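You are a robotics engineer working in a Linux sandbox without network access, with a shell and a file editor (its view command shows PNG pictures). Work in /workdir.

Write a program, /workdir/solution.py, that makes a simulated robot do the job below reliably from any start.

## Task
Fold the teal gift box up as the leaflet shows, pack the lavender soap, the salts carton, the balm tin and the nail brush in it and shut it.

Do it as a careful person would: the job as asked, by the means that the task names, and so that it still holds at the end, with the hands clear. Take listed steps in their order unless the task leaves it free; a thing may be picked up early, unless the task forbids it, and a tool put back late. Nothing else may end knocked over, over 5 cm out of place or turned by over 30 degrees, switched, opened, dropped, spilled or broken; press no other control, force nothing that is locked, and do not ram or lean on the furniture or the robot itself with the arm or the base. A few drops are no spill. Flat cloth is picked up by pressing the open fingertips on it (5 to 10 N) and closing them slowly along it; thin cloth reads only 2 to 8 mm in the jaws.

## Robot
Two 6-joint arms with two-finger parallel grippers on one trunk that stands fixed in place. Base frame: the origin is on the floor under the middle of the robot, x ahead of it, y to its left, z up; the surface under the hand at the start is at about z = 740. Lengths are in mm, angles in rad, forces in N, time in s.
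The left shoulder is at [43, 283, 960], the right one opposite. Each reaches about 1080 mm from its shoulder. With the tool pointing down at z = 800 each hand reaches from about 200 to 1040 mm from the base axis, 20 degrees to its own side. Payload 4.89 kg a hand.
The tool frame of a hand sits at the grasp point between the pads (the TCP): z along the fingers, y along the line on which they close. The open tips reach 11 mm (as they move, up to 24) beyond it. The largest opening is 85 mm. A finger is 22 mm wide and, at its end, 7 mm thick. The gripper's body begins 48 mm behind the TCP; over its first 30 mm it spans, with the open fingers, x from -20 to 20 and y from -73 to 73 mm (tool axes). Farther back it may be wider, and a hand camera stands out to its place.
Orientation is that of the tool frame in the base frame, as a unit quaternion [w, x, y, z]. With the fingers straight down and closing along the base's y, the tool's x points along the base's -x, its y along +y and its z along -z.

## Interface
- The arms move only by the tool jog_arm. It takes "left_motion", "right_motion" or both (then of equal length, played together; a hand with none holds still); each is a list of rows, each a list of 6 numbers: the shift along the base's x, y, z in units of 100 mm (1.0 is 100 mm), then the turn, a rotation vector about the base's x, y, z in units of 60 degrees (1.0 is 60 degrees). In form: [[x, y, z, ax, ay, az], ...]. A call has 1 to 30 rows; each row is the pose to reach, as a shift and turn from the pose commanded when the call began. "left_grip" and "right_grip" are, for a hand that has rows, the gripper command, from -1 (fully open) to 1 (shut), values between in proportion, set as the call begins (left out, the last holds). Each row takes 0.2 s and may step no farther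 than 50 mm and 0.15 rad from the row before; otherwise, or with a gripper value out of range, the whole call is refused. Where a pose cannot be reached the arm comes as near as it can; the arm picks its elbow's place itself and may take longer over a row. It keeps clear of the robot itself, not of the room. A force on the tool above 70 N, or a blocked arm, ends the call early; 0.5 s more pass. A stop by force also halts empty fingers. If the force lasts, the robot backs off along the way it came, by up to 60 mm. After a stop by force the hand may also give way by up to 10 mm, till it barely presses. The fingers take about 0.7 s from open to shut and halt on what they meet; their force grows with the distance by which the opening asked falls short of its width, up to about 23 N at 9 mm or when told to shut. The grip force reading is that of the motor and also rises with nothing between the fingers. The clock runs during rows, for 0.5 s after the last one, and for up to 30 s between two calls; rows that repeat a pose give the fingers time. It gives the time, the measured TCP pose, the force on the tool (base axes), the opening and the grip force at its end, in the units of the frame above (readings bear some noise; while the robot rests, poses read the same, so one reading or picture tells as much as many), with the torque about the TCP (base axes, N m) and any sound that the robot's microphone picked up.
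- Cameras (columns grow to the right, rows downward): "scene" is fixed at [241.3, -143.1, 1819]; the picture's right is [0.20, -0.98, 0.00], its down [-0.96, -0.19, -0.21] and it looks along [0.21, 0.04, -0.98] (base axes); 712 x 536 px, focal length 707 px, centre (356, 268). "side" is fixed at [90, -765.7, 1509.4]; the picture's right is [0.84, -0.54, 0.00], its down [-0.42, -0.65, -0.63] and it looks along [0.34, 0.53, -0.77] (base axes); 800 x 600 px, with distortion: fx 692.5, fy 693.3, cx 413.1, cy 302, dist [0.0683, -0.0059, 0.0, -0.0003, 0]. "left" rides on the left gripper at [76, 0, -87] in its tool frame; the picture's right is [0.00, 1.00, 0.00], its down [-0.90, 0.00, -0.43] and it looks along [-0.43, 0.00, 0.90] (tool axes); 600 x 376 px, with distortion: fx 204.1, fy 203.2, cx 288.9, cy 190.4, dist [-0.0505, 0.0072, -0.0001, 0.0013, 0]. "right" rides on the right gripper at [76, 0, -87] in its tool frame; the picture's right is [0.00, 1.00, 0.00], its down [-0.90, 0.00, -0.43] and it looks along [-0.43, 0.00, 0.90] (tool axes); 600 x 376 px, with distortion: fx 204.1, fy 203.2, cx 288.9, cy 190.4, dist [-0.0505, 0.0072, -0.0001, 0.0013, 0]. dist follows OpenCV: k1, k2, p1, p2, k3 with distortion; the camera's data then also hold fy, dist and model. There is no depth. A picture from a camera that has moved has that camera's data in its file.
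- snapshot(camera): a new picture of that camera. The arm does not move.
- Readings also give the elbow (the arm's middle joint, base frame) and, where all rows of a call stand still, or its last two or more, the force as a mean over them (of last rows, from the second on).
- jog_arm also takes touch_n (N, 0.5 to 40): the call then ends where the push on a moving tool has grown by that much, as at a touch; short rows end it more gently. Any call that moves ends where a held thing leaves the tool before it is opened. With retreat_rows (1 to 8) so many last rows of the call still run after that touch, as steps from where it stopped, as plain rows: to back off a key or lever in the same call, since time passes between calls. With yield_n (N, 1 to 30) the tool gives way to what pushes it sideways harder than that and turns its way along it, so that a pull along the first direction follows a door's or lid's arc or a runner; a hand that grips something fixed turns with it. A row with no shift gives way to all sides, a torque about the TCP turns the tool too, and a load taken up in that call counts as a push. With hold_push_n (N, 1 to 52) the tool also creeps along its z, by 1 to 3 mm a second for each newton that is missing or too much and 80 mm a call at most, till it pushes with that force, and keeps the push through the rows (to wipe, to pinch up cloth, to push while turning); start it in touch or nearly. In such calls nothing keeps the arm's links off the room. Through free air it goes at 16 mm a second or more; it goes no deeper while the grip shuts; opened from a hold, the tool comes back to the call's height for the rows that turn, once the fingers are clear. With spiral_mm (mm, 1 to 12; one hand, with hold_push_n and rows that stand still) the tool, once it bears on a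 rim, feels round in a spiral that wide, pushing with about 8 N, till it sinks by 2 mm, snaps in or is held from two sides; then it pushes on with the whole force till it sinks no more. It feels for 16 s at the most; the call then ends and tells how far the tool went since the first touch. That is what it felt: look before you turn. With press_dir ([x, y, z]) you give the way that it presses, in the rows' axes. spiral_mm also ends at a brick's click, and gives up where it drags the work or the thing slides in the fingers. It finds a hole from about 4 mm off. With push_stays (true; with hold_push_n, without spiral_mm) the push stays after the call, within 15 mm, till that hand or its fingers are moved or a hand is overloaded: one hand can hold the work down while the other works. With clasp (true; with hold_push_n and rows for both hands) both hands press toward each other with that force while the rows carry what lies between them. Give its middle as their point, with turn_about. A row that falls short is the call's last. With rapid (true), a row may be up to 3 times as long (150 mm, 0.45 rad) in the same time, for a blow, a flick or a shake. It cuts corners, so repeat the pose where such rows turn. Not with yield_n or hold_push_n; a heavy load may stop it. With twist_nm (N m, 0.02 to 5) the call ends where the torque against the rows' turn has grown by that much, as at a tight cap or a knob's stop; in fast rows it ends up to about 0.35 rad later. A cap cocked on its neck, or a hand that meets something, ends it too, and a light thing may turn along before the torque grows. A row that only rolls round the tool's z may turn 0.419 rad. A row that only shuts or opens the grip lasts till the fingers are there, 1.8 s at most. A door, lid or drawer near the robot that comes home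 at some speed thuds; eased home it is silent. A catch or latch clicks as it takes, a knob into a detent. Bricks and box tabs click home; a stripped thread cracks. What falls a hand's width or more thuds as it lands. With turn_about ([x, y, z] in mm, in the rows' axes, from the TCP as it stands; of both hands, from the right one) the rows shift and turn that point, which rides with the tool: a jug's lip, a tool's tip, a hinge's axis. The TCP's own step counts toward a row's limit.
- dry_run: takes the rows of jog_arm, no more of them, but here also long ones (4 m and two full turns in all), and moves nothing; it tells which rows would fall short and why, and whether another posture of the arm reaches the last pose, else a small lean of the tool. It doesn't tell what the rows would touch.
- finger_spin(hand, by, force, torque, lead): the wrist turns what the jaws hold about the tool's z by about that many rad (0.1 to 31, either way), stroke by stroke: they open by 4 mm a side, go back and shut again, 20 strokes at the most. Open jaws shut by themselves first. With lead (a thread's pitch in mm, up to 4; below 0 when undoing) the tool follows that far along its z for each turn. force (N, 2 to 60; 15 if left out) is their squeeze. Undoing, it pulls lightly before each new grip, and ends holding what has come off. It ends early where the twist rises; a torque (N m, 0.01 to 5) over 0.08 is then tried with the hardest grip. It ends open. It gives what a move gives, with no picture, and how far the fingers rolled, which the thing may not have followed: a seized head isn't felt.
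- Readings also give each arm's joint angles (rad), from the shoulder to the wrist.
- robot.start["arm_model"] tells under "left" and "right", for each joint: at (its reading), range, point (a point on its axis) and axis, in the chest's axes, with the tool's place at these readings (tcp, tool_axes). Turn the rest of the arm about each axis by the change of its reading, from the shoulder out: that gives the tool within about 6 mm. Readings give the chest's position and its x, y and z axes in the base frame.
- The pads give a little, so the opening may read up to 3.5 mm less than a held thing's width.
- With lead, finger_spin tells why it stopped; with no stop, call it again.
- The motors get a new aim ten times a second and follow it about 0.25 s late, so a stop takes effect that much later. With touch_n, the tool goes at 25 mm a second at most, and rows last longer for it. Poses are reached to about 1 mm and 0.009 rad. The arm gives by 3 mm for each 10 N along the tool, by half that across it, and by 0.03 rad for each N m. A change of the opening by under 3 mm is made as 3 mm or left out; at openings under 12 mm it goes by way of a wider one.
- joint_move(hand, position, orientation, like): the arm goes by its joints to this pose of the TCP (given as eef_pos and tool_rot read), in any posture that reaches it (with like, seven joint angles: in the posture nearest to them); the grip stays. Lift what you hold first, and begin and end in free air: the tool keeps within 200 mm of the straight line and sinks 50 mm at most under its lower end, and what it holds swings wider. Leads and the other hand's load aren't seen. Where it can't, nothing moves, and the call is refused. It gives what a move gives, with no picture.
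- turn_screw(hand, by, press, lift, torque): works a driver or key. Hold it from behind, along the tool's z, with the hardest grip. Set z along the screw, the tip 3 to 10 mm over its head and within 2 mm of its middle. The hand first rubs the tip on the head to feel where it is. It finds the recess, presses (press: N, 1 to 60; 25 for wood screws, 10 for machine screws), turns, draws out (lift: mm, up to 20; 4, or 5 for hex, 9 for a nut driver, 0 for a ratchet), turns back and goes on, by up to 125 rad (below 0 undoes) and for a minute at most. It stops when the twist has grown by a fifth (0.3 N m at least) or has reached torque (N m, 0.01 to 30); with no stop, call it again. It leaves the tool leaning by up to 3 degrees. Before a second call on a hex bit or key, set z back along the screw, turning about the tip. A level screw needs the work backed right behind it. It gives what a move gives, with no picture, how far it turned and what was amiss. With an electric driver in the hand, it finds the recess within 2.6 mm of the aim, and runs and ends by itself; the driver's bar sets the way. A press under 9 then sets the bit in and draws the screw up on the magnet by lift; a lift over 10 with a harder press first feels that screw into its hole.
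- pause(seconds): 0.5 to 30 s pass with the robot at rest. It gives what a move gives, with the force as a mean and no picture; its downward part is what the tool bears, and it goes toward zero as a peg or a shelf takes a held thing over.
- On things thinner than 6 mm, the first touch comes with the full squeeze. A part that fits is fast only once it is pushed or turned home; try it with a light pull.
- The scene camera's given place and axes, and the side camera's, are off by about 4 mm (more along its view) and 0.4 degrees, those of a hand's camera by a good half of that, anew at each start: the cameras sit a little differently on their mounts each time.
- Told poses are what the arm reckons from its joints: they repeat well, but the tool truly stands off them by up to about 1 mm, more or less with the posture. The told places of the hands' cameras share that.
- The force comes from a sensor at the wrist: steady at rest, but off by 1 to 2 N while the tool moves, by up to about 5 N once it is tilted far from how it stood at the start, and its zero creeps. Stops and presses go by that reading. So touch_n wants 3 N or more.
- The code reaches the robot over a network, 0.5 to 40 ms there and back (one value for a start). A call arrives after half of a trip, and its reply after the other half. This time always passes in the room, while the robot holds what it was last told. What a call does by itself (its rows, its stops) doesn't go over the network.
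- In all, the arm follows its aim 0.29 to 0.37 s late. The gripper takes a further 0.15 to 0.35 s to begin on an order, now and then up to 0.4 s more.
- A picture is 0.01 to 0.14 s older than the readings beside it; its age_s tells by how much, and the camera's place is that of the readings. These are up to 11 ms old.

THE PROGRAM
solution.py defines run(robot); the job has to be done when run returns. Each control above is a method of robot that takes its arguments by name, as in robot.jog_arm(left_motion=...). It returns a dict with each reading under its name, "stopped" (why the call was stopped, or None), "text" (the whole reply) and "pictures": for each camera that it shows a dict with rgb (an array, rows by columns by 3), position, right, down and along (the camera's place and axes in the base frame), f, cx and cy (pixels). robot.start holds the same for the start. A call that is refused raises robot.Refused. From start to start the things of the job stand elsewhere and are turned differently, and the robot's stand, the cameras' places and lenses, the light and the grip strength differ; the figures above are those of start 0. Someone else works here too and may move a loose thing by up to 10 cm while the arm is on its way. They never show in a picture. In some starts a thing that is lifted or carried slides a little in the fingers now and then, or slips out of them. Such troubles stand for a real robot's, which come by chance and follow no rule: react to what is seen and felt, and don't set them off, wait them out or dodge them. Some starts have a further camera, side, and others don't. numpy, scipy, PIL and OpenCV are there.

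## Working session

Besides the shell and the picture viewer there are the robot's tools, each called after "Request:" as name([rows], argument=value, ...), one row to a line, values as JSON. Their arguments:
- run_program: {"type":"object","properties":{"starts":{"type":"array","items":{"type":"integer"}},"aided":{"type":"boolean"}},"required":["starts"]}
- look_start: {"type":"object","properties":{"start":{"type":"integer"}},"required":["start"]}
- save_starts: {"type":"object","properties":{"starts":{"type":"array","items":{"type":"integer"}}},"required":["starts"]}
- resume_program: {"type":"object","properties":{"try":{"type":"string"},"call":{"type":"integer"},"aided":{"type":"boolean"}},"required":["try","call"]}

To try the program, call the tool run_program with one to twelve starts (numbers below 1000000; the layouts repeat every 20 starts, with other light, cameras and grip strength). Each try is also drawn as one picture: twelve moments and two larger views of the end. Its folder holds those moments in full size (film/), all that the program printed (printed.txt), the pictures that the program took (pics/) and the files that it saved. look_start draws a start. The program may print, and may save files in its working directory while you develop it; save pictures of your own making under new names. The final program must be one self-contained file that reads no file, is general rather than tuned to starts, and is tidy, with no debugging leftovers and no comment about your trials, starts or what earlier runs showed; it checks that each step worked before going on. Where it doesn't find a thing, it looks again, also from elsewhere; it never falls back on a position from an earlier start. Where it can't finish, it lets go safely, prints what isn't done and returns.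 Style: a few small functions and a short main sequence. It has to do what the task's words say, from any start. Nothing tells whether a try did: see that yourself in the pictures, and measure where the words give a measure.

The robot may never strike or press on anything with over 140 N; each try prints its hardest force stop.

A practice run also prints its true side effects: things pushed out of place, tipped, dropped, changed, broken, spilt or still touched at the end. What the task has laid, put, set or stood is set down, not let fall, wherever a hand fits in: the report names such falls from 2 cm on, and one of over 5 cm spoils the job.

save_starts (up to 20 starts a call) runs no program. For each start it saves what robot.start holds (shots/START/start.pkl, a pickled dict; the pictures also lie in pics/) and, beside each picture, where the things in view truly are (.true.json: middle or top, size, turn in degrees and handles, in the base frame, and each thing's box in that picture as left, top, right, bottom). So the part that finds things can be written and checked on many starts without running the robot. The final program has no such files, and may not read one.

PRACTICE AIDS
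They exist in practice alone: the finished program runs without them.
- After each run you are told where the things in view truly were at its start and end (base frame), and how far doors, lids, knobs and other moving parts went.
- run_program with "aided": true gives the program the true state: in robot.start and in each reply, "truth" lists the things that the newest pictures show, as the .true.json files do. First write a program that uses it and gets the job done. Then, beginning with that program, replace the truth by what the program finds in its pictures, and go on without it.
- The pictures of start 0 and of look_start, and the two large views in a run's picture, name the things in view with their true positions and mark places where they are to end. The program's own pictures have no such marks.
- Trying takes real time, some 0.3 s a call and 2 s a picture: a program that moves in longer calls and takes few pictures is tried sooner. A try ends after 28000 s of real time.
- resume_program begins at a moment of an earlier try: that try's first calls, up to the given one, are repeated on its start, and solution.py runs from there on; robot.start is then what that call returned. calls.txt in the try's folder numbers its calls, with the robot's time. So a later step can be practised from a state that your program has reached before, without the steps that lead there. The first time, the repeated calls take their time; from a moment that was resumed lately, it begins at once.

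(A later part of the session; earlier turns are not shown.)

```bash
cd /workdir && cat src/d_things* src/e_move* src/f_look*
```

```text
def colours(rgb):
    """Where a balanced picture has each colour. The brush's is also the table's."""
    hue, saturation, value = cv2.split(cv2.cvtColor(rgb, cv2.COLOR_RGB2HSV))
    wood = (abs(hue - 33) < 11) & (abs(saturation - 0.42) < 0.24) & (saturation * value > 24)
    return {"lavender soap": (abs(hue - 286) < 40) & (saturation > 0.1) & (value > 40),
            "salts carton": (abs(hue - 21) < 14) & (saturation > 0.2 + 0.012 * hue) & (saturation * value > 70),
            "balm tin": ((hue > 328) | (hue < 14)) & (abs(saturation - 0.34) < 0.22) & (value > 90),
            "nail brush": wood & (saturation > 0.32), "wood": wood, "silver": (saturation < 0.26) & (value > 90)}


def patches(mask, gap):
    """The pixels of each patch of a mask, with specks left out and gaps this wide filled."""
    mask = cv2.morphologyEx(mask.astype("u1"), cv2.MORPH_OPEN, np.ones((3, 3), "u1"))
    count, numbers = cv2.connectedComponents(filled(mask, gap))
    return [cv2.findNonZero(np.uint8(numbers == i)) for i in range(1, count)]


def by_colour(view, name, x, y, half):
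    """The middle and heading of a patch of the thing's colour and size near (x, y), or None."""
    length, width, height = THINGS[name][0]
    rgb, xs, ys = view.plan(x, y, 0.8 * height + 1, half + 45, 1)
    masks, label = colours(rgb), 31 if name in ("lavender soap", "salts carton") else 5
    candidates, found = patches(masks[name], label), []
    if name == "balm tin":  # upside down, it is a silver disc
        candidates += [p for p in patches(masks["silver"], 5) if len(p) > 2.7 * cv2.minEnclosingCircle(p)[1] ** 2]
    for points in candidates:
        (u, v), sides, heading = cv2.minAreaRect(points)
        miss = max(0.7 * abs(max(sides) - length), abs(min(sides) - width))
        if miss < 8 and len(points) > 0.7 * sides[0] * sides[1]:
            found.append((miss, xs[0, 0] + u, ys[0, 0] + v, heading + 90 * (sides[0] < sides[1])))
    return min(found)[1:] if found else None


def on_rim(view, name, x, y, half):
    """The middle and heading of the tin where it stands on its rim near (x, y), or None."""
    rgb, xs, ys = view.plan(x, y, 25, half + 45, 1)
    masks = colours(rgb)
    wood_round = cv2.blur(np.float32(masks["wood"]), (80, 80), borderType=cv2.BORDER_CONSTANT)
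    for points in patches(masks["silver"] | masks[name], 5):
        (u, v), sides, heading = cv2.minAreaRect(points)
        if 26 < max(sides) < 52 and 13 < min(sides) < 40 and wood_round[int(v), int(u)] > 0.6:
            return xs[0, 0] + u, ys[0, 0] + v, heading + 90 * (sides[0] < sides[1])
    return None


def by_shadow(view, name, x, y, half):
    """The middle and heading of a wooden thing near (x, y), told from the table by the shadow round its rim."""
    length, width, height = THINGS[name][0]
    rgb, xs, ys = view.plan(x, y, height, half + 45, 1)
    wood = cv2.erode(np.float32(colours(rgb)["wood"]), np.ones((7, 7)))
    red, _, blue = cv2.split(cv2.GaussianBlur(np.log(rgb + 8), (0, 0), 1.3))
    slopes = [np.gradient(shade) for shade in (red / 0.03, (red - blue) / 0.025)]
    across, down = np.mgrid[-45:46, -45:46][::-1]

    def side(heading, off, size):
        """How much of a rim that faces this way falls off in light or in colour."""
        c, s = cos(heading), sin(heading)
        fall = np.tanh(sum(np.maximum(-c * dx - s * dy, 0) for dy, dx in slopes) ** 2) * wood
        line = np.exp(-(across * c + down * s - off) ** 2 / 3) * (abs(down * c - across * s) < 0.45 * size)
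        return cv2.filter2D(np.float32(fall), -1, np.float32(line / line.sum()))

    best = (0,)
    for heading in range(0, 180, 3):
        sides = [side(heading + 90 * i, (length, width)[i % 2] / 2, (width, length)[i % 2]) for i in range(4)]
        score = np.prod(np.add(sides, 0.15), 0) ** 0.25 * (np.maximum(abs(xs - x), abs(ys - y)) < half) - 0.15
        at = score.argmax()
        best = max(best, (score.flat[at], xs.flat[at], ys.flat[at], heading))
    return best[1:] if best[0] > 0.38 else None


def table_edge(view):
    """The x of the table's near edge."""
    rgb, xs, _ = view.plan(*view.eye[:2], 0, 200, 1)
    wood = colours(rgb)["wood"] & (rgb[..., 0] > 95)
    share = wood.sum(0) / ((rgb.any(2) & ~(rgb[..., 0] < 0.8 * rgb[..., 1])).sum(0) + 20)
    return xs[0, np.argmax(share > 0.4)]


# ---------------------------------------------------------------- moving

def reach(opening):
    """How far the fingertips stand beyond the TCP at this opening."""
    return np.sqrt(57.15 ** 2 - (opening / 2 - 4.9) ** 2) - 32.3


def tcp_of(pose):
    """A pose is the fingertips' x, y and z, the side that the camera is on, the lean to +x and +y, the opening."""
    x, y, z, side, lean_x, lean_y, opening = pose
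    rot = turn(-lean_y, lean_x, 0) * turn(0, 0, side - 180) * turn(0, 180, 0)
    return np.array([x, y, z]) - rot.apply([0, 0, reach(opening)]), rot


class Arms:
    """Moves the hands through lists of poses and keeps the last readings."""

    def __init__(self, robot):
        self.robot, self.reading = robot, robot.start
        self.aim, self.pose = {}, {}
        self.clicks, self.carrying = 0, False
        for hand in HANDS:
            self.resync(hand, 180, self.width(hand))

    def width(self, hand):
        return self.reading[hand + "_width"]

    def force(self, hand):
        return np.array(self.reading[hand + "_wrist_force"], float)

    def height(self, hand):
        return self.pose[hand][2] - TABLE

    def check_grip(self, hand, least, most):
        if not least < self.width(hand) < most:
            raise Trouble(f"the fingers shut to {self.width(hand):.0f} mm")

    def resync(self, hand, side, opening):
        """Takes the measured pose as the commanded one."""
        at, rot = np.array(self.reading[hand + "_eef_pos"]), Rotation.from_quat(np.roll(self.reading[hand + "_tool_rot"], -1))
        up = -rot.apply([0, 0, 1])
        lean = np.degrees(up[:2] / np.sinc(np.arccos(min(up[2], 1)) / np.pi))
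        camera = (turn(-lean[1], lean[0], 0).inv() * rot).apply([1, 0, 0])
        side += (np.degrees(np.arctan2(camera[1], camera[0])) - side + 180) % 360 - 180
        self.aim[hand], self.pose[hand] = (at, rot), np.array([*(at - up * reach(opening)), side, *lean, opening])

    def rows(self, paths, step):
        """Cuts the paths of one or both hands into the same number of rows."""
        rows = {hand: [self.pose[hand]] for hand in paths}
        for i in range(max(map(len, paths.values()))):
            legs = {hand: (rows[hand][-1], path[min(i, len(path) - 1)]) for hand, path in paths.items()}
            count = max(max(np.linalg.norm((b - a)[:3]) / step, np.linalg.norm((b - a)[3:6]) / 7.8, 1)
                        + (np.linalg.norm((b - a)[:3]) > 25) * abs(b - a)[6] / 100 for a, b in legs.values())
            for hand, (a, b) in legs.items():
                rows[hand] += list(np.linspace(a, b, int(np.ceil(count)) + 1)[1:])
        return {hand: poses[1:] for hand, poses in rows.items()}

    def jog(self, rows, opening, touch):
        """One call of jog_arm. Returns why it ended early, if it did."""
        call = {"touch_n": touch} if touch else {}
        for hand, poses in rows.items():
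            at, rot = self.aim[hand]
            tcps = [tcp_of(pose) for pose in poses]
            call[hand + "_motion"] = [[*((p - at) / 100), *((r * rot.inv()).as_rotvec() * 3 / np.pi)] for p, r in tcps]
            call[hand + "_grip"] = max(-1.0, 1 - 2 * opening[hand] / 85)
        self.take(self.robot.jog_arm(**call))
        for hand, poses in rows.items():
            self.aim[hand], self.pose[hand] = tcp_of(poses[-1]), poses[-1]
        return self.reading["stopped"] or ("out of reach" if "out of reach" in self.reading["text"] else None)

    def go(self, step=40, touch=None, jolts=3, **paths):
        """Moves along the given poses, `step` mm a row. Returns True if a touch of `touch` N ended the move."""
        rows = self.rows({hand: np.atleast_2d(path) for hand, path in paths.items()}, step)
        opening = {hand: poses[-1][6] for hand, poses in rows.items()}
        for first in range(0, min(map(len, rows.values())), 30):
            stop = self.jog({hand: poses[first:first + 30] for hand, poses in rows.items()}, opening, touch)
            if not stop:
                continue
            meant = dict(self.pose)
            for hand in HANDS:
                self.resync(hand, meant[hand][3], meant[hand][6])
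            touched = "as much as was asked" in stop
            # Card that snaps down jolts the hand that holds it, and card that springs free counts as a lost thing.
            jolt = re.search(r"limit at 7[0-5] N", stop) or "left the tool" in stop and not self.carrying
            if not (touched or jolt and jolts):
                raise Trouble(stop)
            for hand in HANDS:
                if hand not in rows and np.linalg.norm((meant[hand] - self.pose[hand])[:3]) > 2:
                    self.go(3.5, None, jolts - 1, **{hand: meant[hand]})
            row = re.search(r"row (\d+)", stop)
            done = first + (int(row.group(1)) - 1 if row else 0)
            return touched or self.go(step, touch, jolts - 1, **{hand: poses[min(done, len(poses) - 1):] for hand, poses in rows.items()})
        return False

    def take(self, reading):
        self.reading = reading
        self.clicks += sum(line.count("click") for line in reading["text"].split("\n") if line.startswith("heard"))

    def wait(self, seconds):
        self.take(self.robot.pause(seconds=seconds))

    def shifted(self, hand, shift, opening=0):
        """The hand's commanded pose, shifted along the base's axes and opened further."""
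        return self.pose[hand] + np.r_[shift, 0, 0, 0, opening]

    def raised(self, hand, height):
        """The hand's commanded pose, at least this high over the table."""
        return self.shifted(hand, [0, 0, max(0, height - self.height(hand))])

    def let_go(self):
        """Sets down what is carried, and takes the hands off the card: the one that holds it down last."""
        carried, self.carrying = self.carrying, False
        for hand in sorted(HANDS, key=lambda hand: self.force(hand)[2]):
            if self.width(hand) > self.pose[hand][6] + 1.5:
                if carried:
                    self.go(touch=4, **{hand: self.shifted(hand, [0, 0, 7 - self.height(hand)])})
                self.go(**{hand: [self.shifted(hand, [0, 0, 0], 18)] * 5})
            self.go(15, **{hand: self.raised(hand, 110)})


# ---------------------------------------------------------------- looking

LOOKOUT = 225  # the fingertips' height for a look at the whole box
POSE_DOUBTS = {"x": 30, "y": 30, "yaw": 10}


def slant(x, y, side):
    """The left hand's lean over (x, y): close to its shoulder the wrist has to stand farther out than the fingers."""
    return -25.0 * (np.hypot(x - 60, y - 420) < 305) * np.array([cos(side), sin(side)])


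class Scene:
    """What the left hand's camera has shown: the table's edge, the box, and how the camera sits on its mount."""

    def __init__(self, arms):
        self.arms, self.mount, self.box = arms, np.zeros(6), None
        arms.go(**{hand: arms.raised(hand, 335) for hand in HANDS})  # over the leaflets
        arms.go(left=[380, 30, TABLE + 335, 180, 0, 0, 0], right=[420, -520, TABLE + 335, 270, 0, 0, 0])
        wide = self.snap(380, 30, 260)
        self.edge = table_edge(wide)
        flat = Box(self.edge + 160, -100, 0, dict.fromkeys(PANELS, 0.0))
        box = self.search([flat], (), wide)
        views = [self.over(box, 180), self.over(box, 0)]
        self.box, self.mount, _ = fit(views, box, POSE_DOUBTS, self.mount)
        self.view = views[0]
        for view in (wide, *views):
            view.remount(self.mount)
        self.edge = table_edge(wide)

    def snap(self, x, y, height, side=180):
        """A picture taken with the shut fingers pointing at (x, y)."""
        lean = slant(x, y, side)
        pose = [*((x, y) + height * sin(lean)), TABLE + height, side, *lean, 0]
        self.arms.go(left=[self.arms.raised("left", height), pose, pose])
        return View(self.arms.robot.snapshot(camera="left")["pictures"]["left"], self.mount)

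    def over(self, box, side=180):
        """A picture of the box from above, with the right hand out of the way."""
        x, y = box.x - 41 * cos(side), box.y - 50
        self.arms.go(left=[self.arms.raised("left", LOOKOUT), [x, y + 60, TABLE + LOOKOUT, self.arms.pose["left"][3], 0, 0, 0]],
                     right=[self.arms.raised("right", LOOKOUT), [max(box.x, 420), y - 270, TABLE + LOOKOUT, 270, 0, 0, 0]])
        return self.snap(x, y, LOOKOUT, side)

    def match(self, view, guesses, panels, far):
        """The box as the picture shows it, up to `far` mm from a guess and with these panels moved; or None."""
        def merit(box):
            return view.overlap(box) - 2 * sum(abs(box[name] - guesses[0][name]) for name in panels)

        shifts, turns = np.linspace(-far, far, 31), np.linspace(-far, far, 21) / 6
        moves = [("y", shifts), ("x", shifts), ("yaw", turns)]
        bends = [(name, np.arange(-30, 31, 5)) for name in panels]
        box = max((scan(view, guess, order * 2) for guess in guesses for order in (moves + bends, bends + moves)), key=merit)
        box, _, share = fit([view], box, {**POSE_DOUBTS, **dict.fromkeys(panels, 10)})
        return box if share > 0.6 else None

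    def search(self, guesses, panels, view):
        """Looks for the box in this picture, then from other places over the table."""
        for y in (None, -110, -240, 30):
            view = view if y is None else self.snap(min(self.edge + 230, 500), y, 260)
            found = self.match(view, guesses, panels, 45) or self.match(view, guesses, panels, 200)
            if found:
                self.view = view
                return found
        raise Trouble("the box was not seen")

    def look(self, expected):
        """Finds the box anew after a step: as expected, as it was before, or with the panels sprung back."""
        hoped, panels = self.box.but(expected), [name for name in expected if name in PANELS]
        sprung = hoped.but({name: 0.6 * hoped[name] for name in panels})
        side = 0 if "near" in "".join(panels) else 180  # from across the box, or upright panels show only their edge
        self.box = self.search([hoped, self.box, sprung] if panels else [hoped], panels, self.over(hoped, side))

    def in_box(self, name):
        """Where the last picture shows this thing in the box, or None."""
        seen = by_colour(self.view, name, self.box.x, self.box.y, 55)
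        return seen if seen and np.abs(self.box.inward(*seen[:2])).max() < 80 else None

    def find(self, name, spot):
        """Where `spot` sees a thing on the table, or None: looks from on high, then from right above it."""
        for y, x in product((130, 300, 0, 430), (self.edge + 100, self.edge + 210)):
            seen = spot(self.snap(x + 76, y, 260), name, x + 30, y, 150)
            if seen and self.edge < seen[0] < self.edge + 400:
                seen = spot(self.snap(seen[0] + 30, seen[1], 130), name, *seen[:2], 45)
                if seen:
                    return seen
        return None
```

```bash
cd /workdir && cat src/g_fold* src/h_pack* src/i_main*
```

```text
# ---------------------------------------------------------------- folding

def press(arms, box, hand, pose, newtons, towards=(0, 0), **other):
    """Sets a fingertip on the card at this pose and presses. The other hand goes to its given pose on the way."""
    def at(up):
        return pose + [0, 0, up, 0, 0, 0, 0]

    arms.go(**{hand: at(75)}, **other)
    arms.go(**{hand: at(5)})
    wanted = arms.force(hand) + box.along(-towards[0], -towards[1], newtons)
    arms.go(3.5, **{hand: at(-newtons / 3)})
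    for _ in range(3):
        missing = wanted - arms.force(hand)
        if np.abs(missing).max() < max(2.5, newtons / 10):
            return
        arms.go(**{hand: arms.shifted(hand, -np.clip(missing, -15, 15) / [2.8, 2.8, 3.2])})
    if missing[2] > newtons / 2:
        raise Trouble("the finger found nothing to press on")


def hold(arms, box, hand, x, y, newtons, towards=(0, 0), lean_x=0, **other):
    """Holds the flat card down at (x, y), leaning away from the other hand."""
    side, lean_y = (90, 20) if hand == "left" else (270, -20)
    press(arms, box, hand, box.pose(x, y, 6.5, side, lean_x, lean_y), newtons, towards, **other)


def slide(scene, x, y):
    """Slides the open box under a fingertip of each hand until it lies square at (x, y)."""
    arms = scene.arms

    def tips(boxes, z):
        left = 20 if scene.box["front wall"] > 2 else 150
        return {"left": [box.pose(0, left, z, 150, 0, 8) for box in boxes],
                "right": [box.pose(20, -230, z + 1.5, 240, 10, 0) for box in boxes]}

    for _ in range(4):
        box = scene.box
        if abs(box.x - x) < 8 and abs(box.y - y) < 12 and abs(box.yaw) < 5:
            return
        way = [Box(*place, box.angles) for place in np.linspace((box.x, box.y, box.yaw), (x, y, 0), 7)]
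        arms.go(**tips([box], 80))
        arms.go(**tips([box], 13))
        arms.go(5, **tips([box], -1))
        arms.go(12, **tips(way[1:], -1))
        scene.look({"x": x, "y": y, "yaw": 0})
    raise Trouble("the box did not slide into place")


class Flap:
    """The paths of a fingertip round a panel that is to be turned up from the table."""

    def __init__(self, arms, box, name, hand, place, length, side, lean=(0, 0)):
        self.arms, self.box, self.hand = arms, box, hand
        self.place, self.way = np.array(place), np.array(PANELS[name][2])
        self.length, self.side, self.lean = length, side, np.array(lean)
        self.half = 11  # half the fingertip's thickness along the panel

    def at(self, out, z, lean=0, opening=0):
        """The fingertip's inner face `out` from the crease."""
        place = self.place + self.way * (out + self.half + opening / 2)
        return self.box.pose(*place, z, self.side, *(self.lean * lean), opening)

    def edge(self, angle, inset, below, lean=0, opening=0):
        """The fingertip at the free edge of the panel at this angle."""
        radius = self.length - inset
        return self.at(radius * cos(angle) + 1.5 * sin(angle), radius * sin(angle) - below, lean, opening)

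    def face(self, angle):
        """The fingertip on the outer face of the panel at this angle."""
        radius = self.length - 11
        return self.at(radius * cos(angle) + 1.5 * sin(angle), 3.5 + radius * sin(angle) - 1.5 * cos(angle), 1)

    def go(self, poses, step=40):
        self.arms.go(step, **{self.hand: poses})

    def prise(self, newtons, angle, below, bend=0):
        """Pushes on the free edge and lifts it by friction, then lets it drop. Tells whether it came along."""
        def load():
            return (self.arms.force(self.hand) - unloaded) @ self.box.along(*self.way)

        self.go(self.at(self.length + 7, 8))
        unloaded, inset = self.arms.force(self.hand), newtons / 2.4 if below > 0 else 2
        self.go([self.at(self.length + 7, -below), self.edge(0, inset, below)], 5)
        for _ in range(4):
            missing = newtons - load()
            if abs(missing) < 1.8:
                break
            inset = min(inset + missing / 2.5, 22)
            self.go([self.edge(0, inset, below)] * 2, 5)
        angles = np.linspace(0, angle, int(angle * self.length / 160))[1:]
        way = [self.edge(a, inset + bend * a / angle, max(below - 0.5, 0)) for a in angles]
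        self.go(way + way[-1:] * 3)
        came = load() > 1.2
        self.go([self.edge(angle * share, -8, 0) for share in (1, 0.7, 0.4)], 15)
        return came


FLAPS = {  # hand, its place on the crease, the panel's length, camera's side, lean; bend; the holding finger's x, y, lean
    "far side": (("left", (81.5, 28), 51.1, 180, (0, 18)), 165, (0, -15, 0)),
    "near side": (("left", (-81.5, 28), 51.1, 0, (0, 18)), 165, (0, -15, 0)),
    "near wing": (("left", (-77, -195), 42.5, 0, (0, 18)), 165, (35, -240, 8)),
    "lid flap": (("right", (10, -285.5), 42.5, 270, (5, -15)), 147, (0, -190, 0)),  # left a little short, it locks the lid
    "far wing": (("right", (77, -225), 42.5, 180, (0, -18)), 165, (0, -165, 0)),
}


def other(hand):
    return HANDS[1 - HANDS.index(hand)]


def fold_flap(scene, name):
    """Prises a panel off the table and bends it so far over that it springs back to upright."""
    arms, box = scene.arms, scene.box
    spec, bend, (x, y, lean_x) = FLAPS[name]
    flap = Flap(arms, box, name, *spec)
    hold(arms, box, other(flap.hand), x, y, 46, 9 * flap.way, lean_x, **{flap.hand: flap.at(flap.length + 7, 80, 0.5)})
    flap.go(flap.at(flap.length + 7, 80))
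    for newtons in (18, 18, 21, 15):
        if flap.prise(newtons, 33, 3):
            break
    flap.go(flap.at(flap.length + 6, 1.5), 15)
    flap.go([flap.edge(a, 4, 8) for a in (14, 20, 26, 32, 39, 46)] + [flap.edge(a, 3, 9, (a - 46) / 34) for a in (56, 68, 80)], 10)
    flap.go([flap.face(a) for a in np.linspace(90, bend, 8)], 10)
    arms.wait(5)
    bent = arms.force(flap.hand)
    flap.go([flap.face(a) for a in np.linspace(bend, 90, 5)] + [flap.at(25, flap.length - 9, 1), flap.at(25, 80, 1)], 20)
    if np.linalg.norm(arms.force(flap.hand) - bent) < 1.7:
        raise Trouble("the finger slipped over its edge")


EARS = {  # the hand that turns it; the holding finger's x, y and lean
    "far back ear": ("right", (-30, 60, 0)),
    "far front ear": ("left", (0, -160, 0)),
    "near front ear": ("left", (45, -215, 10)),
    "near back ear": ("left", (45, -215, 10)),
}


def fold_ear(scene, name):
    """Pinches an ear and turns it in about its upright crease."""
    arms, box = scene.arms, scene.box
    hand, (x, y, lean_x) = EARS[name]
    sx, sy = 1 if "far" in name else -1, 1 if "front" in name else -1

    def at(angle, z=36, opening=0):
        return box.pose(sx * (81.5 - 40 * sin(angle)), sy * (78.3 + 40 * cos(angle)), z, 180 - sx * sy * (90 - angle), 0, 0, opening)

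    start, opening = (-10, 60) if box[name] < 20 else (50, 84)
    hold(arms, box, other(hand), x, y, 24, lean_x=lean_x, **{hand: at(start, 80, opening)})
    arms.go(15, **{hand: at(start, 36, opening)})
    arms.go(**{hand: [at(start + 10)] * 6})
    arms.check_grip(hand, 1.5, 10)
    arms.go(**{hand: [at(a) for a in np.linspace(start + 10, 154, 22)[1:]]})
    arms.check_grip(hand, 1.5, 7)
    arms.wait(5)
    arms.go(**{hand: [at(a) for a in np.linspace(154, 90, 10)[1:]]})
    arms.go(**{hand: [at(90, 36, 26)] * 4 + [at(90, 80, 26)]})


def lift_front(scene, name):
    """Lifts the front wall in two goes: the first curls its edge off the table, the second gets under that."""
    arms, box = scene.arms, scene.box
    flap = Flap(arms, box, name, "left", (0, 81.5), 107.5, 90)
    hold(arms, box, "right", 0, -38, 32, (0, 3), left=flap.at(80, 80))
    flap.go([flap.at(80, 12), flap.at(120, 12)], 15)  # nudges aside whatever lies close to the edge
    flap.prise(12, 30, 3, 3.5)
    flap.prise(10, 60, -1, 1.5)


def lock_front(scene, name):
    """Stands the front wall up, wraps the inner wall over the ears and presses its tabs home."""
    arms, box = scene.arms, scene.box
    flap = Flap(arms, box, "front wall", "left", (0, 81.5), 107.5, 180)
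    flap.half = 7

    def astride(y, z, opening):
        return box.pose(0, y, z, 180, 0, 0, opening)

    hold(arms, box, "right", 0, -38, 28, (0, 3), left=flap.at(122, 100, opening=56))
    flap.go(flap.at(115, 26, opening=56), 20)
    if box["front wall"] < 45:
        flap.go([flap.edge(a, 3, 13, opening=56) for a in (24, 29, 35, 42, 50, 58, 66, 74, 82, 90)], 10)
    else:
        flap.go([flap.at(out, z, opening=56) for out, z in ((50, 26), (3, 40), (3, 91))], 10)
    flap.go([flap.at(1.5 * cos(a) - 44 * sin(a), 52.8 + 44 * cos(a) + 1.5 * sin(a), opening=56) for a in range(10, 91, 10)], 6)
    for a, r in ((0, 38), (20, 40), (40, 42), (57, 44)):
        flap.go(astride(102.9 - r * cos(a) - 1.5 * sin(a), 52.8 - r * sin(a) + 1.5 * cos(a), 56), 6)
    flap.go([astride(78.2, 12, 42)] * 4, 4)
    for outward in (0, 2, 4, 4):
        flap.go([astride(78.2 + outward, 10.5, 0)] * 6, 4)
        if arms.width("left") < 12.5:
            break
        flap.go([astride(78.2, 10, 36)] * 4, 4)
    arms.check_grip("left", 7.5, 12.5)
    arms.wait(4)
    flap.go([astride(78.2, 12, 24)] * 4 + [astride(78.2, 75, 24)])
    flap.go([astride(77, 75, 0)] * 4 + [astride(77, 60, 0)])
    for z in (51, 47, 44):
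        flap.go(astride(77, z, 0), 2)
        if arms.clicks >= 2:
            break
    flap.go(astride(77, 90, 0))
    if not arms.clicks:
        raise Trouble("its tabs did not click home")


def raise_back(scene, name):
    """Takes the lid by its far wing and stands the back wall up. It springs half way back."""
    arms, box = scene.arms, scene.box

    def at(angle, opening=0, up=20):
        return box.pose(75, -81.5 - 140 * cos(angle) + up * sin(angle), 1.5 + 140 * sin(angle) + up * cos(angle), 90, -5, angle - 48, opening)

    start = box[name]
    hold(arms, box, "left", -35, 25, 25, lean_x=-8, right=box.pose(75, -260, 110 + 2 * start, 180, 0, -30))
    arms.go(right=[at(start, 50, 70), at(start, 50)])
    arms.go(right=[at(start)] * 6)
    arms.check_grip("right", 1.5, 8)
    arms.go(right=[at(a) for a in np.linspace(start, 90, 24)[1:]])
    arms.wait(5)
    arms.go(right=[at(a) for a in np.linspace(90, 60, 8)[1:]])
    arms.go(right=[at(60, 20)] * 5 + [at(60, 20, 65)])
    arms.go(right=arms.raised("right", 240))


# ---------------------------------------------------------------- packing and shutting

def packed(scene, name):
    """Whether the thing lies in the box, clear of where the lid's wings and flap come down."""
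    seen = scene.in_box(name)
    if not seen:
        return False
    length, width, _ = THINGS[name][0]
    c, s = (1, 0) if length == width else np.abs([cos(seen[2] - scene.box.yaw), sin(seen[2] - scene.box.yaw)])
    x, y = scene.box.inward(*seen[:2])
    return abs(x) + (c * length + s * width) / 2 < 74 and y + (s * length + c * width) / 2 < 66


def draw_off(arms, x, y):
    """Draws the thing at (x, y) away from the box, under a fingertip."""
    arms.go(25, left=[[x, y, TABLE + z, 90, 0, 0, 0] for z in (110, 50)])
    arms.go(left=arms.shifted("left", [0, 0, -35]), touch=5)
    arms.go(10, left=arms.shifted("left", [0, 80, -1.5]))


def lay_flat(arms, x, y, heading):
    """Nudges over the tin that stands on its rim at (x, y), away from the box."""
    side = heading % 180 + 90
    way = np.array([cos(side), sin(side)]) * np.sign(sin(side))

    def at(along, z):
        return [*((x, y) + along * way), TABLE + z, side, *slant(x, y, side), 0]

    arms.go(25, left=[at(-32, 130), at(-32, 60)])
    arms.go(left=[at(-32, 28), at(3, 28)], touch=6)


def find_to_grip(scene, name):
    """The middle and heading of a thing on the table. One that has fallen awkwardly is put right first."""
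    seen = scene.find(name, by_shadow if name == "nail brush" else by_colour)
    if seen and scene.box.inward(*seen[:2])[1] < 140:
        draw_off(scene.arms, *seen[:2])
        raise Trouble("it lay too close to the box")
    if seen:
        return seen
    standing = name == "balm tin" and scene.find(name, on_rim)
    if standing:
        lay_flat(scene.arms, *standing)
    raise Trouble("it stood on its rim" if standing else "it was not seen")


def pack(scene, name):
    """Takes a thing across its width and sets it down at its place in the box."""
    arms, box = scene.arms, scene.box
    (length, width, _), (to_x, to_y, to_side) = THINGS[name]
    inside = scene.in_box(name)
    x, y, heading = inside or find_to_grip(scene, name)
    side = (to_side if inside else 180) if length == width else (heading - 70) % 180 + 70
    lean = slant(x, y, side)
    play = 10 if inside else 20

    def at(z, opening):
        return [x, y, TABLE + z, side, *lean, opening]

    def to(z, opening, y=to_y):
        return box.pose(to_x, y, z, to_side, *(-np.hypot(*lean) * np.array([cos(to_side), sin(to_side)])), opening)

    arms.go(left=[at(max(arms.height("left"), 110), width + play), at(45, width + play)], step=25)
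    if arms.go(left=at(10 if inside else 7, width + play), touch=6) and arms.height("left") > 13:
        raise Trouble("a finger came down on it")
    arms.go(left=[at(arms.height("left"), width - 6)] * 6)
    arms.check_grip("left", width - 3, width + 3)
    arms.carrying = True
    if box.inward(x, y)[1] > 170:  # low over the table, as far as the front wall
        arms.go(25, left=[at(40, width - 6), to(40, width - 6, 170), to(78, width - 6, 135), to(78, width - 6)])
    else:
        arms.go(25, left=[at(78, width - 6), to(78, width - 6)])
    arms.check_grip("left", width - 3, width + 3)
    arms.go(15, left=to(48, width - 6))
    arms.go(left=to(9.5, width - 6), touch=4)
    arms.carrying = False
    arms.go(25, left=[to(arms.height("left"), width + 6)] * 5 + [to(110, width + 6)])


def shut(scene, name):
    """Brings the lid over with one finger, tucks its flap in with the other and presses it down."""
    arms, box = scene.arms, scene.box
    opening, slope = 62, box["back wall"] + box["lid"]
    bent = np.clip(0.8 * (slope - 37), 0, 55)  # after a first go, the lid's own crease stays bent
    start = min(slope - bent, 60)

    def finger(y, z, lean):
        """The rear finger's inner tip at (y, z)."""
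        return box.pose(22, y + opening / 2 * cos(lean), z + 2.8 - opening / 2 * sin(lean), 180, 15, lean, opening)

    def behind(angle):
        """Behind the lid's end, with the back wall at this angle."""
        slopes = np.array([angle, angle + bent, max(angle + bent, 70), angle + bent - 90])
        y, z = np.array([-cos(slopes), sin(slopes)]) @ [51.2, 152.8, -18.5, 1.5]
        return finger(y - 81.5, z + 1.5, -20)

    def on_lid(angle, out, lean):
        """On the lid, `out` from its crease, with the lid this far down from upright."""
        return finger(-81.5 + out * sin(angle) - 1.5 * cos(angle), 52.7 + out * cos(angle) + 1.5 * sin(angle), lean)

    def sweep(poses):
        if arms.go(right=poses, touch=14):
            raise Trouble("the lid caught on something")

    def tuck(out):
        """Lowers the flap, drawn in by the front finger. Tells whether it went in behind the front wall."""
        sweep([on_lid(60, out, -4)])
        free = arms.force("right")[2]
        sweep([on_lid(a, out, a - 64) for a in np.linspace(60, 73, 5)[1:]])
        caught = arms.go(right=on_lid(78, out, 14), touch=7)
        return not caught and arms.force("right")[2] - free < 5

    press(arms, box, "left", box.pose(-43, 80, 58.5, 180, -24, 28), 16, right=box.pose(25, -260, 240, 180, 15, -20, opening))
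    arms.go(right=[behind(start) + [0, 0, up, 0, 0, 0, 22] for up in (80, 0)])
    try:
        sweep([behind(a) for a in np.linspace(start, 90, 13)])
        sweep([on_lid(a, np.interp(a, (20, 48), (134, 87)), max(-20, a - 64)) for a in np.linspace(bent, 56, 14)[1:]])
        if not any(tuck(out) for out in (87, 80, 73)):
            raise Trouble("the flap did not go in behind the front wall")
        sweep([on_lid(78, 120, 10), on_lid(78, 120, -15)])
        arms.go(right=[on_lid(a, 120, -15) for a in np.linspace(78, 92.5, 8)[1:]], touch=14)
        arms.wait(6)
        arms.go(2, right=arms.shifted("right", [0, 0, 14]))
    finally:
        arms.go(12, right=arms.raised("right", 265))  # clear of a lid that springs up, before the box is let go


# ---------------------------------------------------------------- the job

def steps(edge):
    """The leaflet's steps: what to do, to what, where the box must lie for it, and the angles that result.
    The places leave table under the fingers, room to the leaflets, and both arms within their reach."""
    inner = edge + 161
    outer = np.clip(440, inner, edge + 204)
    walls, lid = -230, -135
    return [
        (fold_flap, "far side", (inner, walls), {"far side": 89, "far front ear": -30, "far back ear": -30}),
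        (fold_flap, "near side", (inner, walls), {"near side": 89, "near front ear": -30, "near back ear": -30}),
        (fold_ear, "far back ear", (inner, walls), {"far back ear": 90}),
        (fold_ear, "far front ear", (inner, walls), {"far front ear": 90}),
        (fold_ear, "near front ear", (outer, walls), {"near front ear": 90}),
        (fold_ear, "near back ear", (outer, walls), {"near back ear": 90}),
        (lift_front, "front wall", (outer, walls), {"front wall": 22, "wall top": 5, "inner wall": 3}),
        (lock_front, "inner wall", (outer, walls), {"front wall": 90, "wall top": 81, "inner wall": 99}),
        (fold_flap, "near wing", (outer, -85), {"near wing": 92}),
        (fold_flap, "lid flap", (inner, lid), {"lid flap": 80}),
        (fold_flap, "far wing", (inner, lid), {"far wing": 92}),
        (raise_back, "back wall", None, {"back wall": 37}),
        *[(pack, name, None, {}) for name in THINGS],
        (shut, "lid", None, {"back wall": 90, "lid": 90}),
    ]


def worked(scene, action, name, angles):
    """Whether the last picture shows the step done."""
    box = scene.box
    if action is pack:
        return packed(scene, name)
    if action is lift_front:
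        return 51 * sin(box[name]) + 56 * sin(box[name] + box["wall top"] + box["inner wall"]) > 30
    first = next(iter(angles))
    return box[first] > angles[first] - 20 and (action is not shut or box["back wall"] + box["lid"] > 172)


def do(scene, action, name, place, angles):
    """Does a step, looks at the outcome, and does it again if need be."""
    for _ in range(8):
        trouble, sound = "the picture does not show it in place", True
        try:
            if place:
                slide(scene, *place)
            action(scene, name)
        except Trouble as error:
            # A thing may lie well in the box for all that, but one that fell there is set down anew.
            trouble, sound = error, action is pack and not scene.arms.carrying
            scene.arms.let_go()
        scene.look(angles)
        if sound and worked(scene, action, name, angles):
            return
        print(f"The {name} is not done yet: {trouble}.")
    raise Trouble(f"the {name} did not work out")


def run(robot):
    arms, todo = Arms(robot), steps(0)
    try:
        scene = Scene(arms)
        todo = steps(scene.edge)
        while todo:
            do(scene, *todo[0])
            todo.pop(0)
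        print("The box is folded, packed and shut.")
    except (Trouble, robot.Refused) as error:
        print(f"Stopped: {error}. Not done: {', '.join(step[1] for step in todo)}.")
        with suppress(Trouble, robot.Refused):
            arms.let_go()
```

```bash
cd /workdir && cat dev/tail.py dev/x2.py dev/mocktail.py && cat last.sh
```

```text
# ================= DEBUG TAIL (not part of the final program) =================
import sys, time, pickle
np.set_printoptions(precision=1, suppress=True, linewidth=200)
LOG = open('log.txt', 'a')
def log(*a):
    LOG.write(' '.join(map(str, a)) + '\n'); LOG.flush()
TRUTH = {}; FRESH = []; SHOWN = {}; DATA = []; G = {}
TN = {n: 'teal gift box ' + n.replace('far ', 'left ').replace('near ', 'right ').replace(' wing', ' lid wing') for n in PANELS}
SH = {n: {'back wall': 'bw', 'front wall': 'fw', 'wall top': 'top', 'inner wall': 'iw', 'lid': 'lid', 'lid flap': 'flap', 'far wing': 'Fwg', 'near wing': 'Nwg'}.get(n) or n[0].upper() + ''.join(w[0] for w in n.split()[1:]) for n in PANELS}
class Spy:
    def __init__(s, robot):
        s._r = robot; s.start = robot.start; s.n = 0; s.Refused = robot.Refused; s.note(robot.start)
    def note(s, rep):
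        for t in rep.get('truth') or []: TRUTH[t['name']] = t
        FRESH[:] = [t['name'] for t in rep.get('truth') or []]
        ex = [l[:130] for l in rep.get('text', '').split('\n') if l and not l.startswith(('left_', 'right_', 'left joints', 'right joints', 'chest', 'clock', 'stops so', 'taken'))]
        if ex and s.n: log('   !#%d' % s.n, ex)
        return rep
    def __getattr__(s, name):
        def call(**kw):
            s.n += 1
            return s.note(getattr(s._r, name)(**kw))
        return call
def true_box():
    t = TRUTH.get('teal gift box')
    return t and Box(*t['centre'][:2], t['yaw'] % 360 - 180, {n: TRUTH.get(TN[n], {}).get('now', 0) for n in PANELS})
_go = Arms.go
def go(self, step=40, touch=None, jolts=3, **paths):
    try: return _go(self, step, touch, jolts, **paths)
    finally:
        f = sys._getframe(1)
        while f.f_code.co_name in ('go', 'sweep'): f = f.f_back
        box = getattr(G.get('scene'), 'box', None)
        if box and f.f_code.co_name not in ('snap', 'over'):
            o = f"  [{f.f_code.co_name}:{f.f_lineno}] #{self.robot.n}"
            for h in HANDS:
                if h in paths or self.height(h) < 62:
                    r = Rotation.from_quat(np.roll(self.reading[h + '_tool_rot'], -1)); p = self.reading[h + '_eef_pos'] + r.apply([0, 0, reach(self.width(h))])
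                    F = turn(0, 0, -box.yaw).apply(self.force(h)).round() + 0
                    o += f" {h[0]}:" + ("%.0f,%.0f,%.0f " % (*box.inward(*p[:2]) + .01, p[2] - TABLE) if h in paths else '') + "F%.0f,%.0f,%.0f" % tuple(F)
                    if self.width(h) > .5 and h in paths: o += f" w{self.width(h):.0f}"
            t = true_box()
            if t and 'MOCK' not in globals():
                d = box.inward(t.x, t.y); a = t.yaw - box.yaw
                if np.abs(d).max() > 2 or abs(a) > 1.2: o += f" box({d[0]:.0f},{d[1]:.0f},{a:.0f})"
                for n in PANELS:
                    if TN[n] in FRESH and abs(t[n] - SHOWN.get(n, 0)) >= 1.5: o += f" {SH[n]}={t[n]:.0f}"; SHOWN[n] = t[n]
            log(o)
Arms.go = go
_init, _match, _snap, _find, _inbox, _fit, _do = Scene.__init__, Scene.match, Scene.snap, Scene.find, Scene.in_box, fit, do
def init(self, arms):
    G['scene'] = self; _init(self, arms); t = true_box()
    log('EDGE', round(self.edge), 'mount', self.mount, 'box', np.array([self.box.x, self.box.y, self.box.yaw]), t and np.array([t.x, t.y, t.yaw]))
def fit(*a):
    r = _fit(*a); G['share'] = r[2]; return r
def match(self, view, guesses, panels, far):
    b = _match(self, view, guesses, panels, far); t = true_box(); box = guesses[0]
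    DATA.append(dict(kind='match', n=self.arms.robot.n, picture=view.picture, mount=self.mount, box=(box.x, box.y, box.yaw, box.angles), panels=panels, truth=t and (t.x, t.y, t.yaw, t.angles), things={n: TRUTH.get(n) for n in THINGS}))
    o = f"LOOK #{self.arms.robot.n} t={self.arms.reading['clock']} share {G['share']:.2f} far {far}"
    if b:
        o += " at %.0f,%.0f,%.0f" % (b.x - self.edge, b.y, b.yaw)
        if t: o += " err %.1f,%.1f,%.1f" % (b.x - t.x, b.y - t.y, b.yaw - t.yaw)
        for n in PANELS:
            if n in panels or t and TN[n] in FRESH and abs(b[n] - t[n]) > 6: o += f" {SH[n]}={b[n]:.0f}" + (f"/{t[n]:.0f}" + '?' * (TN[n] not in FRESH) if t else '')
    log(o); return b
def seen(kind, f):
    def wrapped(self, name, *a):
        r = f(self, name, *a); t = TRUTH.get(name)
        log(kind, name, r and np.array([*self.box.inward(*r[:2]), r[2] % 180]), 'err', r and t and np.array([r[0] - t['centre'][0], r[1] - t['centre'][1], (r[2] - t['yaw'] + 90) % 180 - 90]), t and ('true', self.box.inward(*t['centre'][:2]), t['centre'][2] - TABLE, t['tilt']))
        return r
    return wrapped
def do(scene, action, name, *a):
    log('STEP', name, f"#{scene.arms.robot.n}"); _do(scene, action, name, *a)
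def print(*a): log('SAY', *a); sys.stdout.write(' '.join(map(str, a)) + '\n')
Scene.__init__, Scene.match, Scene.find, Scene.in_box = init, match, seen('FIND', _find), seen('INBOX', _inbox)
if 'MOCK' in globals(): exec(open('/workdir/dev/mocktail.py').read())
_run = run
def run(robot):
    try: _run(Spy(robot))
    finally: pickle.dump(DATA, open('data.pkl', 'wb'))

# experiment: a forced failure of the first shut, or the salts left against the front wall
_go2, _run2 = Arms.go, run
def go(self, step=40, touch=None, jolts=3, **paths):
    if G['mode'] == 1 and touch == 7 and not G.get('forced'):
        G['forced'] = 1; raise Trouble('forced')
    if G['mode'] == 2 and self.carrying and step == 15 and 32 < self.pose['left'][6] < 34.5 and not G.get('forced'):
        G['forced'] = 1; b = G['scene'].box
        _go2(self, left=[b.pose(0, 20, 90, 180, 0, 0, 34), b.pose(0, 126, 90, 90, 0, 0, 34), b.pose(0, 126, 30, 90, 0, 0, 34)]); raise Trouble('forced')
    return _go2(self, step, touch, jolts, **paths)
Arms.go = go
def run(robot):
    G['mode'] = int(robot.start['left_eef_pos'][0] * 10) % 3; log('MODE', G['mode'])
    _run2(robot)
    if 'MOCK' in globals(): return
    sp = Spy(robot); o = 'WATCH'
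    for dt in (0.5, 30):
        sp.pause(seconds=dt); sp.snapshot(camera='left'); t = true_box()
        o += " | " + ' '.join(f"{SH[n]}={t[n]:.1f}" for n in ('back wall', 'lid', 'lid flap') if TN[n] in FRESH)
    log(o)
class View:
    def __init__(s,*a): s.picture=None
    def remount(s,m): pass
def table_edge(v): return MOCK.edge+4.5
def _mm(self,view,box,panels,far):
    if self.box is None: return true_box()
    return box[0]
Scene.match=_mm
def fit(views,box,d,mount=None): return box,mount,1
PACKED=set()
def by_colour(view,name,x,y,half):
    t=TRUTH[name]
    if half==55: return None
    return (*t['centre'][:2],t['yaw']) if max(abs(t['centre'][0]-x),abs(t['centre'][1]-y))<half else None
by_shadow=by_colour
def packed(scene,name): return True
def _width(self,hand):
    f=sys._getframe(1); n=f.f_code.co_name
    return 9 if n=='lock_front' else (f.f_locals['least']+f.f_locals['most'])/2 if n=='check_grip' else self.reading[hand+'_width']
Arms.width=_width
_force=Arms.force
def _f(self,hand):
    f=sys._getframe(1); n=f.f_code.co_name
    if n=='load': return f.f_locals['self'].box.along(*f.f_locals['self'].way)*f.f_back.f_locals['newtons']+f.f_locals['unloaded']
    if n=='press' and 'wanted' in f.f_locals: return f.f_locals['wanted']
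    if n=='fold_flap': return np.ones(3)*f.f_lineno*9
    self.clicks=2
    return _force(self,hand)
Arms.force=_f
#!/bin/bash
# ./last.sh [pattern] [startfilter]
n=$(ls runs | tail -1 | cut -d_ -f1)
for d in runs/${n}_start${2:-*}; do echo "== $d"; cat $(find $d -name log.txt) | sed 's/ t=[0-9.]*//; s/  */ /g; s/\[ /[/g; s/\. / /g; s/\.\]/]/g' | grep -E "${1:-.}"; done; date
```

```bash
cd /workdir && cat dev/mock.py; ls; ls runs 2>/dev/null | tail -5
```

```text
"""Kinematic stand-in: python3 dev/mock.py START [file]; reports reach, joint limits, clearances."""
import sys,pickle,json,os,runpy,copy,numpy as np
from scipy.spatial.transform import Rotation as Ro
sys.path.insert(0,os.path.dirname(__file__)); from geo import truth
EDGE={0:305,1:205,2:355,3:305,4:255,5:355,6:205,7:255,8:305,9:255,10:205,11:255,12:205,13:205,14:255,15:205,16:255,17:205,18:355,19:255}
IDX=[0,1,3,4,5,6]
class Arm:
    def __init__(s,m):
        s.at=np.array(m['at'])[IDX]; s.rng=np.array(m['range'])[IDX]
        s.pt=np.array(m['point'])[IDX]+[0,0,960]; s.ax=np.array(m['axis'])[IDX]; s.ax/=np.linalg.norm(s.ax,axis=1)[:,None]
        s.tcp=np.array(m['tcp'])+[0,0,960]; s.R=Ro.from_matrix(np.array(m['tool_axes']).T).as_matrix(); s.q=s.at.copy()
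    def fk(s,q):
        R=np.eye(3);t=np.zeros(3);P=[];A=[]
        for p,a,d in zip(s.pt,s.ax,q-s.at):
            P.append(R@p+t);A.append(R@a)
            Ri=Ro.from_rotvec(a*d).as_matrix(); t=R@(p-Ri@p)+t; R=R@Ri
        return R@s.tcp+t,R@s.R,np.array(P),np.array(A)
    def ik(s,p,R):
        q=s.q.copy()
        for i in range(30):
            x,Rx,P,A=s.fk(q); e=np.r_[p-x,300*Ro.from_matrix(R@Rx.T).as_rotvec()]
            if np.linalg.norm(e)<.05:break
            J=np.vstack([np.cross(A,x-P).T,300*A.T]); q=np.clip(q+np.linalg.solve(J.T@J+25*np.eye(6),J.T@e),*s.rng.T)
        s.q=q; return np.linalg.norm(e)
    def balls(s,w):
        x,R,P,A=s.fk(s.q); B=[];N=[]
        def cap(n,a,b,r):
            k=int(np.linalg.norm(b-a)/(r*.6))+2
            for u in np.linspace(0,1,k): B.append([*(a+(b-a)*u),r]);N.append(n)
        T=lambda *v:x+R@np.array(v,float)
        W=T(0,0,-242); w1=P[4]; ax=(P[3]-w1)/np.linalg.norm(P[3]-w1)
        cap('upper',P[1],P[2]-ax*131,54); cap('elbow',P[2]-ax*160,P[2]+ax*10,58); cap('fore',P[2],P[3],42)
        cap('w1',P[3]+ax*15,w1,42); cap('w2',w1+(w1-W)*.2,W,42); cap('w3',T(0,0,-260),T(0,0,-110),42)
        cap('cam',T(76,0,-100),T(76,0,-100),29); cap('mount',T(30,0,-130),T(70,0,-115),12)
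        e=np.sqrt(57.15**2-(w/2-4.9)**2)-32.3; o=48+w/85*8
        cap('body',T(0,-o,-66),T(0,o,-66),20); cap('body',T(0,-25,-90),T(0,25,-90),28)
        for g in(-1,1):
            cap('link',T(0,g*o,-60),T(0,g*(w/2+12),e-42),14); cap('finger',T(0,g*(w/2+4),e-40),T(0,g*(w/2+3),e-8),9)
        return np.array(B),N
def STEP():
    f=sys._getframe(1)
    while f:
        if f.f_code.co_name=='do': return f.f_locals['name']
        f=f.f_back
    return 'init'
class Refused(Exception):pass
class Mock:
    Refused=Refused
    def __init__(s,n):
        s.start=pickle.load(open(f'/workdir/shots/{n}/start.pkl','rb')); s.T=truth(n); s.start['truth']=list(s.T.values()); s.edge=EDGE[n]
        s.a={h:Arm(s.start['arm_model'][h]) for h in('left','right')}; s.rd={k:v for k,v in s.start.items() if k not in('pictures','arm_model')}
        s.cmd={h:(np.array(s.rd[h+'_eef_pos']),Ro.from_quat(np.roll(s.rd[h+'_tool_rot'],-1))) for h in s.a}; s.n=0; s.warn=float(os.environ.get('WARN',15)); s.agg={}
    def room(s,B,N):
        e=s.edge; p=B[:,:3]; r=B[:,3]; out={}
        def seg(a,b):
            a=np.array(a,float);d=np.array(b)-a;q=p[:,[0,2]]-a;u=np.clip(q@d/(d@d),0,1);return np.linalg.norm(q-u[:,None]*d,axis=1)
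        out['boat']=np.minimum(seg((e+545,740),(e+405,1005)),seg((e+340,740),(e+405,1005)))-r; out['gift']=seg((e+335,740),(e+470,1005))-r
        arm=np.array([n in('upper',) for n in N]); fin=np.array([n in('finger','link') for n in N])
        out['trunk']=np.where(arm,999,np.hypot(np.maximum(p[:,0]-162,0),np.maximum(p[:,2]-797,0))-r)
        out['table']=np.where(fin,999,p[:,2]-740-r)
        return {k:(v.min(),N[v.argmin()]) for k,v in out.items()}
    def jog_arm(s,**k):
        s.n+=1; H=[h for h in s.a if h+'_motion' in k]; n=len(k[H[0]+'_motion']); assert 1<=n<=30 and all(len(k[h+'_motion'])==n for h in H)
        json.dumps(k); worst={}; c0=dict(s.cmd)
        for h in H:
            if h+'_grip' in k: assert -1<=k[h+'_grip']<=1; s.rd[h+'_width']=round(42.5*(1-k[h+'_grip']),1)
        for i in range(n):
            for h in H:
                r=np.array(k[h+'_motion'][i]); p=c0[h][0]+r[:3]*100; R=Ro.from_rotvec(r[3:]*np.pi/3)*c0[h][1]
                assert np.linalg.norm(p-s.cmd[h][0])<=50,('step',s.n,i,p-s.cmd[h][0]); assert (R*s.cmd[h][1].inv()).magnitude()<=.15,('turn',s.n,i)
                s.cmd[h]=(p,R); q0=s.a[h].q.copy(); err=s.a[h].ik(p,R.as_matrix())
                if err>1: worst[h+' UNREACHED']=(-err,str(p.round())); s.a[h].q=q0
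                if abs(np.sin(s.a[h].q[4]))<.3: worst[h+' wrist singular']=(0,str(s.a[h].q.round(2)))
            b={h:s.a[h].balls(s.rd[h+'_width']) for h in s.a}; (L,NL),(Rr,NR)=b['left'],b['right']
            D=np.linalg.norm(L[:,None,:3]-Rr[None,:,:3],axis=2)-L[:,None,3]-Rr[None,:,3]; u,v=np.unravel_index(D.argmin(),D.shape)
            cand={'arms':(D.min(),NL[u]+'/'+NR[v])}
            for h in H: cand.update({h[0]+'-'+kk:vv for kk,vv in s.room(*b[h]).items()})
            for kk,vv in cand.items():
                if vv[0]<worst.get(kk,(s.warn,))[0]: worst[kk]=vv
        if worst:
            f=sys._getframe(1); st=[]
            while f:
                if f.f_code.co_filename.endswith(FILE) and f.f_code.co_name not in('go','call','attempt','jog','run','do','init','wrapped','sweep'): st.append(f'{f.f_code.co_name}:{f.f_lineno}')
                f=f.f_back
            st=[x for x in st if not x.startswith('<')]
            for kk,v in worst.items():
                key=(STEP(),kk)
                if v[0]<s.agg.get(key,(1e9,))[0]: s.agg[key]=(v[0],v[1],st[0],s.n)
        for h in s.a:
            s.rd[h+'_eef_pos']=list(s.cmd[h][0]); s.rd[h+'_tool_rot']=list(np.roll(s.cmd[h][1].as_quat(),1))
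            w=s.rd[h+'_width']; z=(s.cmd[h][0]+s.cmd[h][1].apply([0,0,np.sqrt(57.15**2-(w/2-4.9)**2)-32.3]))[2]
            s.rd[h+'_wrist_force']=[0,0,max(0,(745-z)*3.)]
        s.rd['clock']=round(s.rd['clock']+.5+.2*n,1); s.rd['text']=''; s.rd['truth']=list(s.T.values())
        return copy.deepcopy(s.rd)
    def pause(s,seconds): s.rd['clock']+=seconds; return copy.deepcopy(s.rd)
    def snapshot(s,camera): s.n+=1; return {'pictures':{camera:s.start['pictures'][camera]},'text':'','stopped':None,'truth':list(s.T.values())}
if __name__=='__main__':
    FILE=sys.argv[2] if len(sys.argv)>2 else 'solution.py'
    os.makedirs('/tmp/mock',exist_ok=True); path=os.path.abspath(FILE); os.chdir('/tmp/mock')
    for n in sys.argv[1].split(','):
        m=Mock(int(n)); runpy.run_path(path,init_globals={'MOCK':m})['run'](m); print('--- start',n,'edge',m.edge,'calls',m.n,'time',m.rd['clock'])
        for (top,kk),v in list(m.agg.items())[:25]: print(f'  {top} {v[2]} #{v[3]} {kk} {v[0]:.0f} {v[1]}')
build.sh
dev
final.py
last.sh
pics
runs
shots
solution.py
src
start0
v
023_start6
023_start61
023_start62
023_start67
023_start69
```

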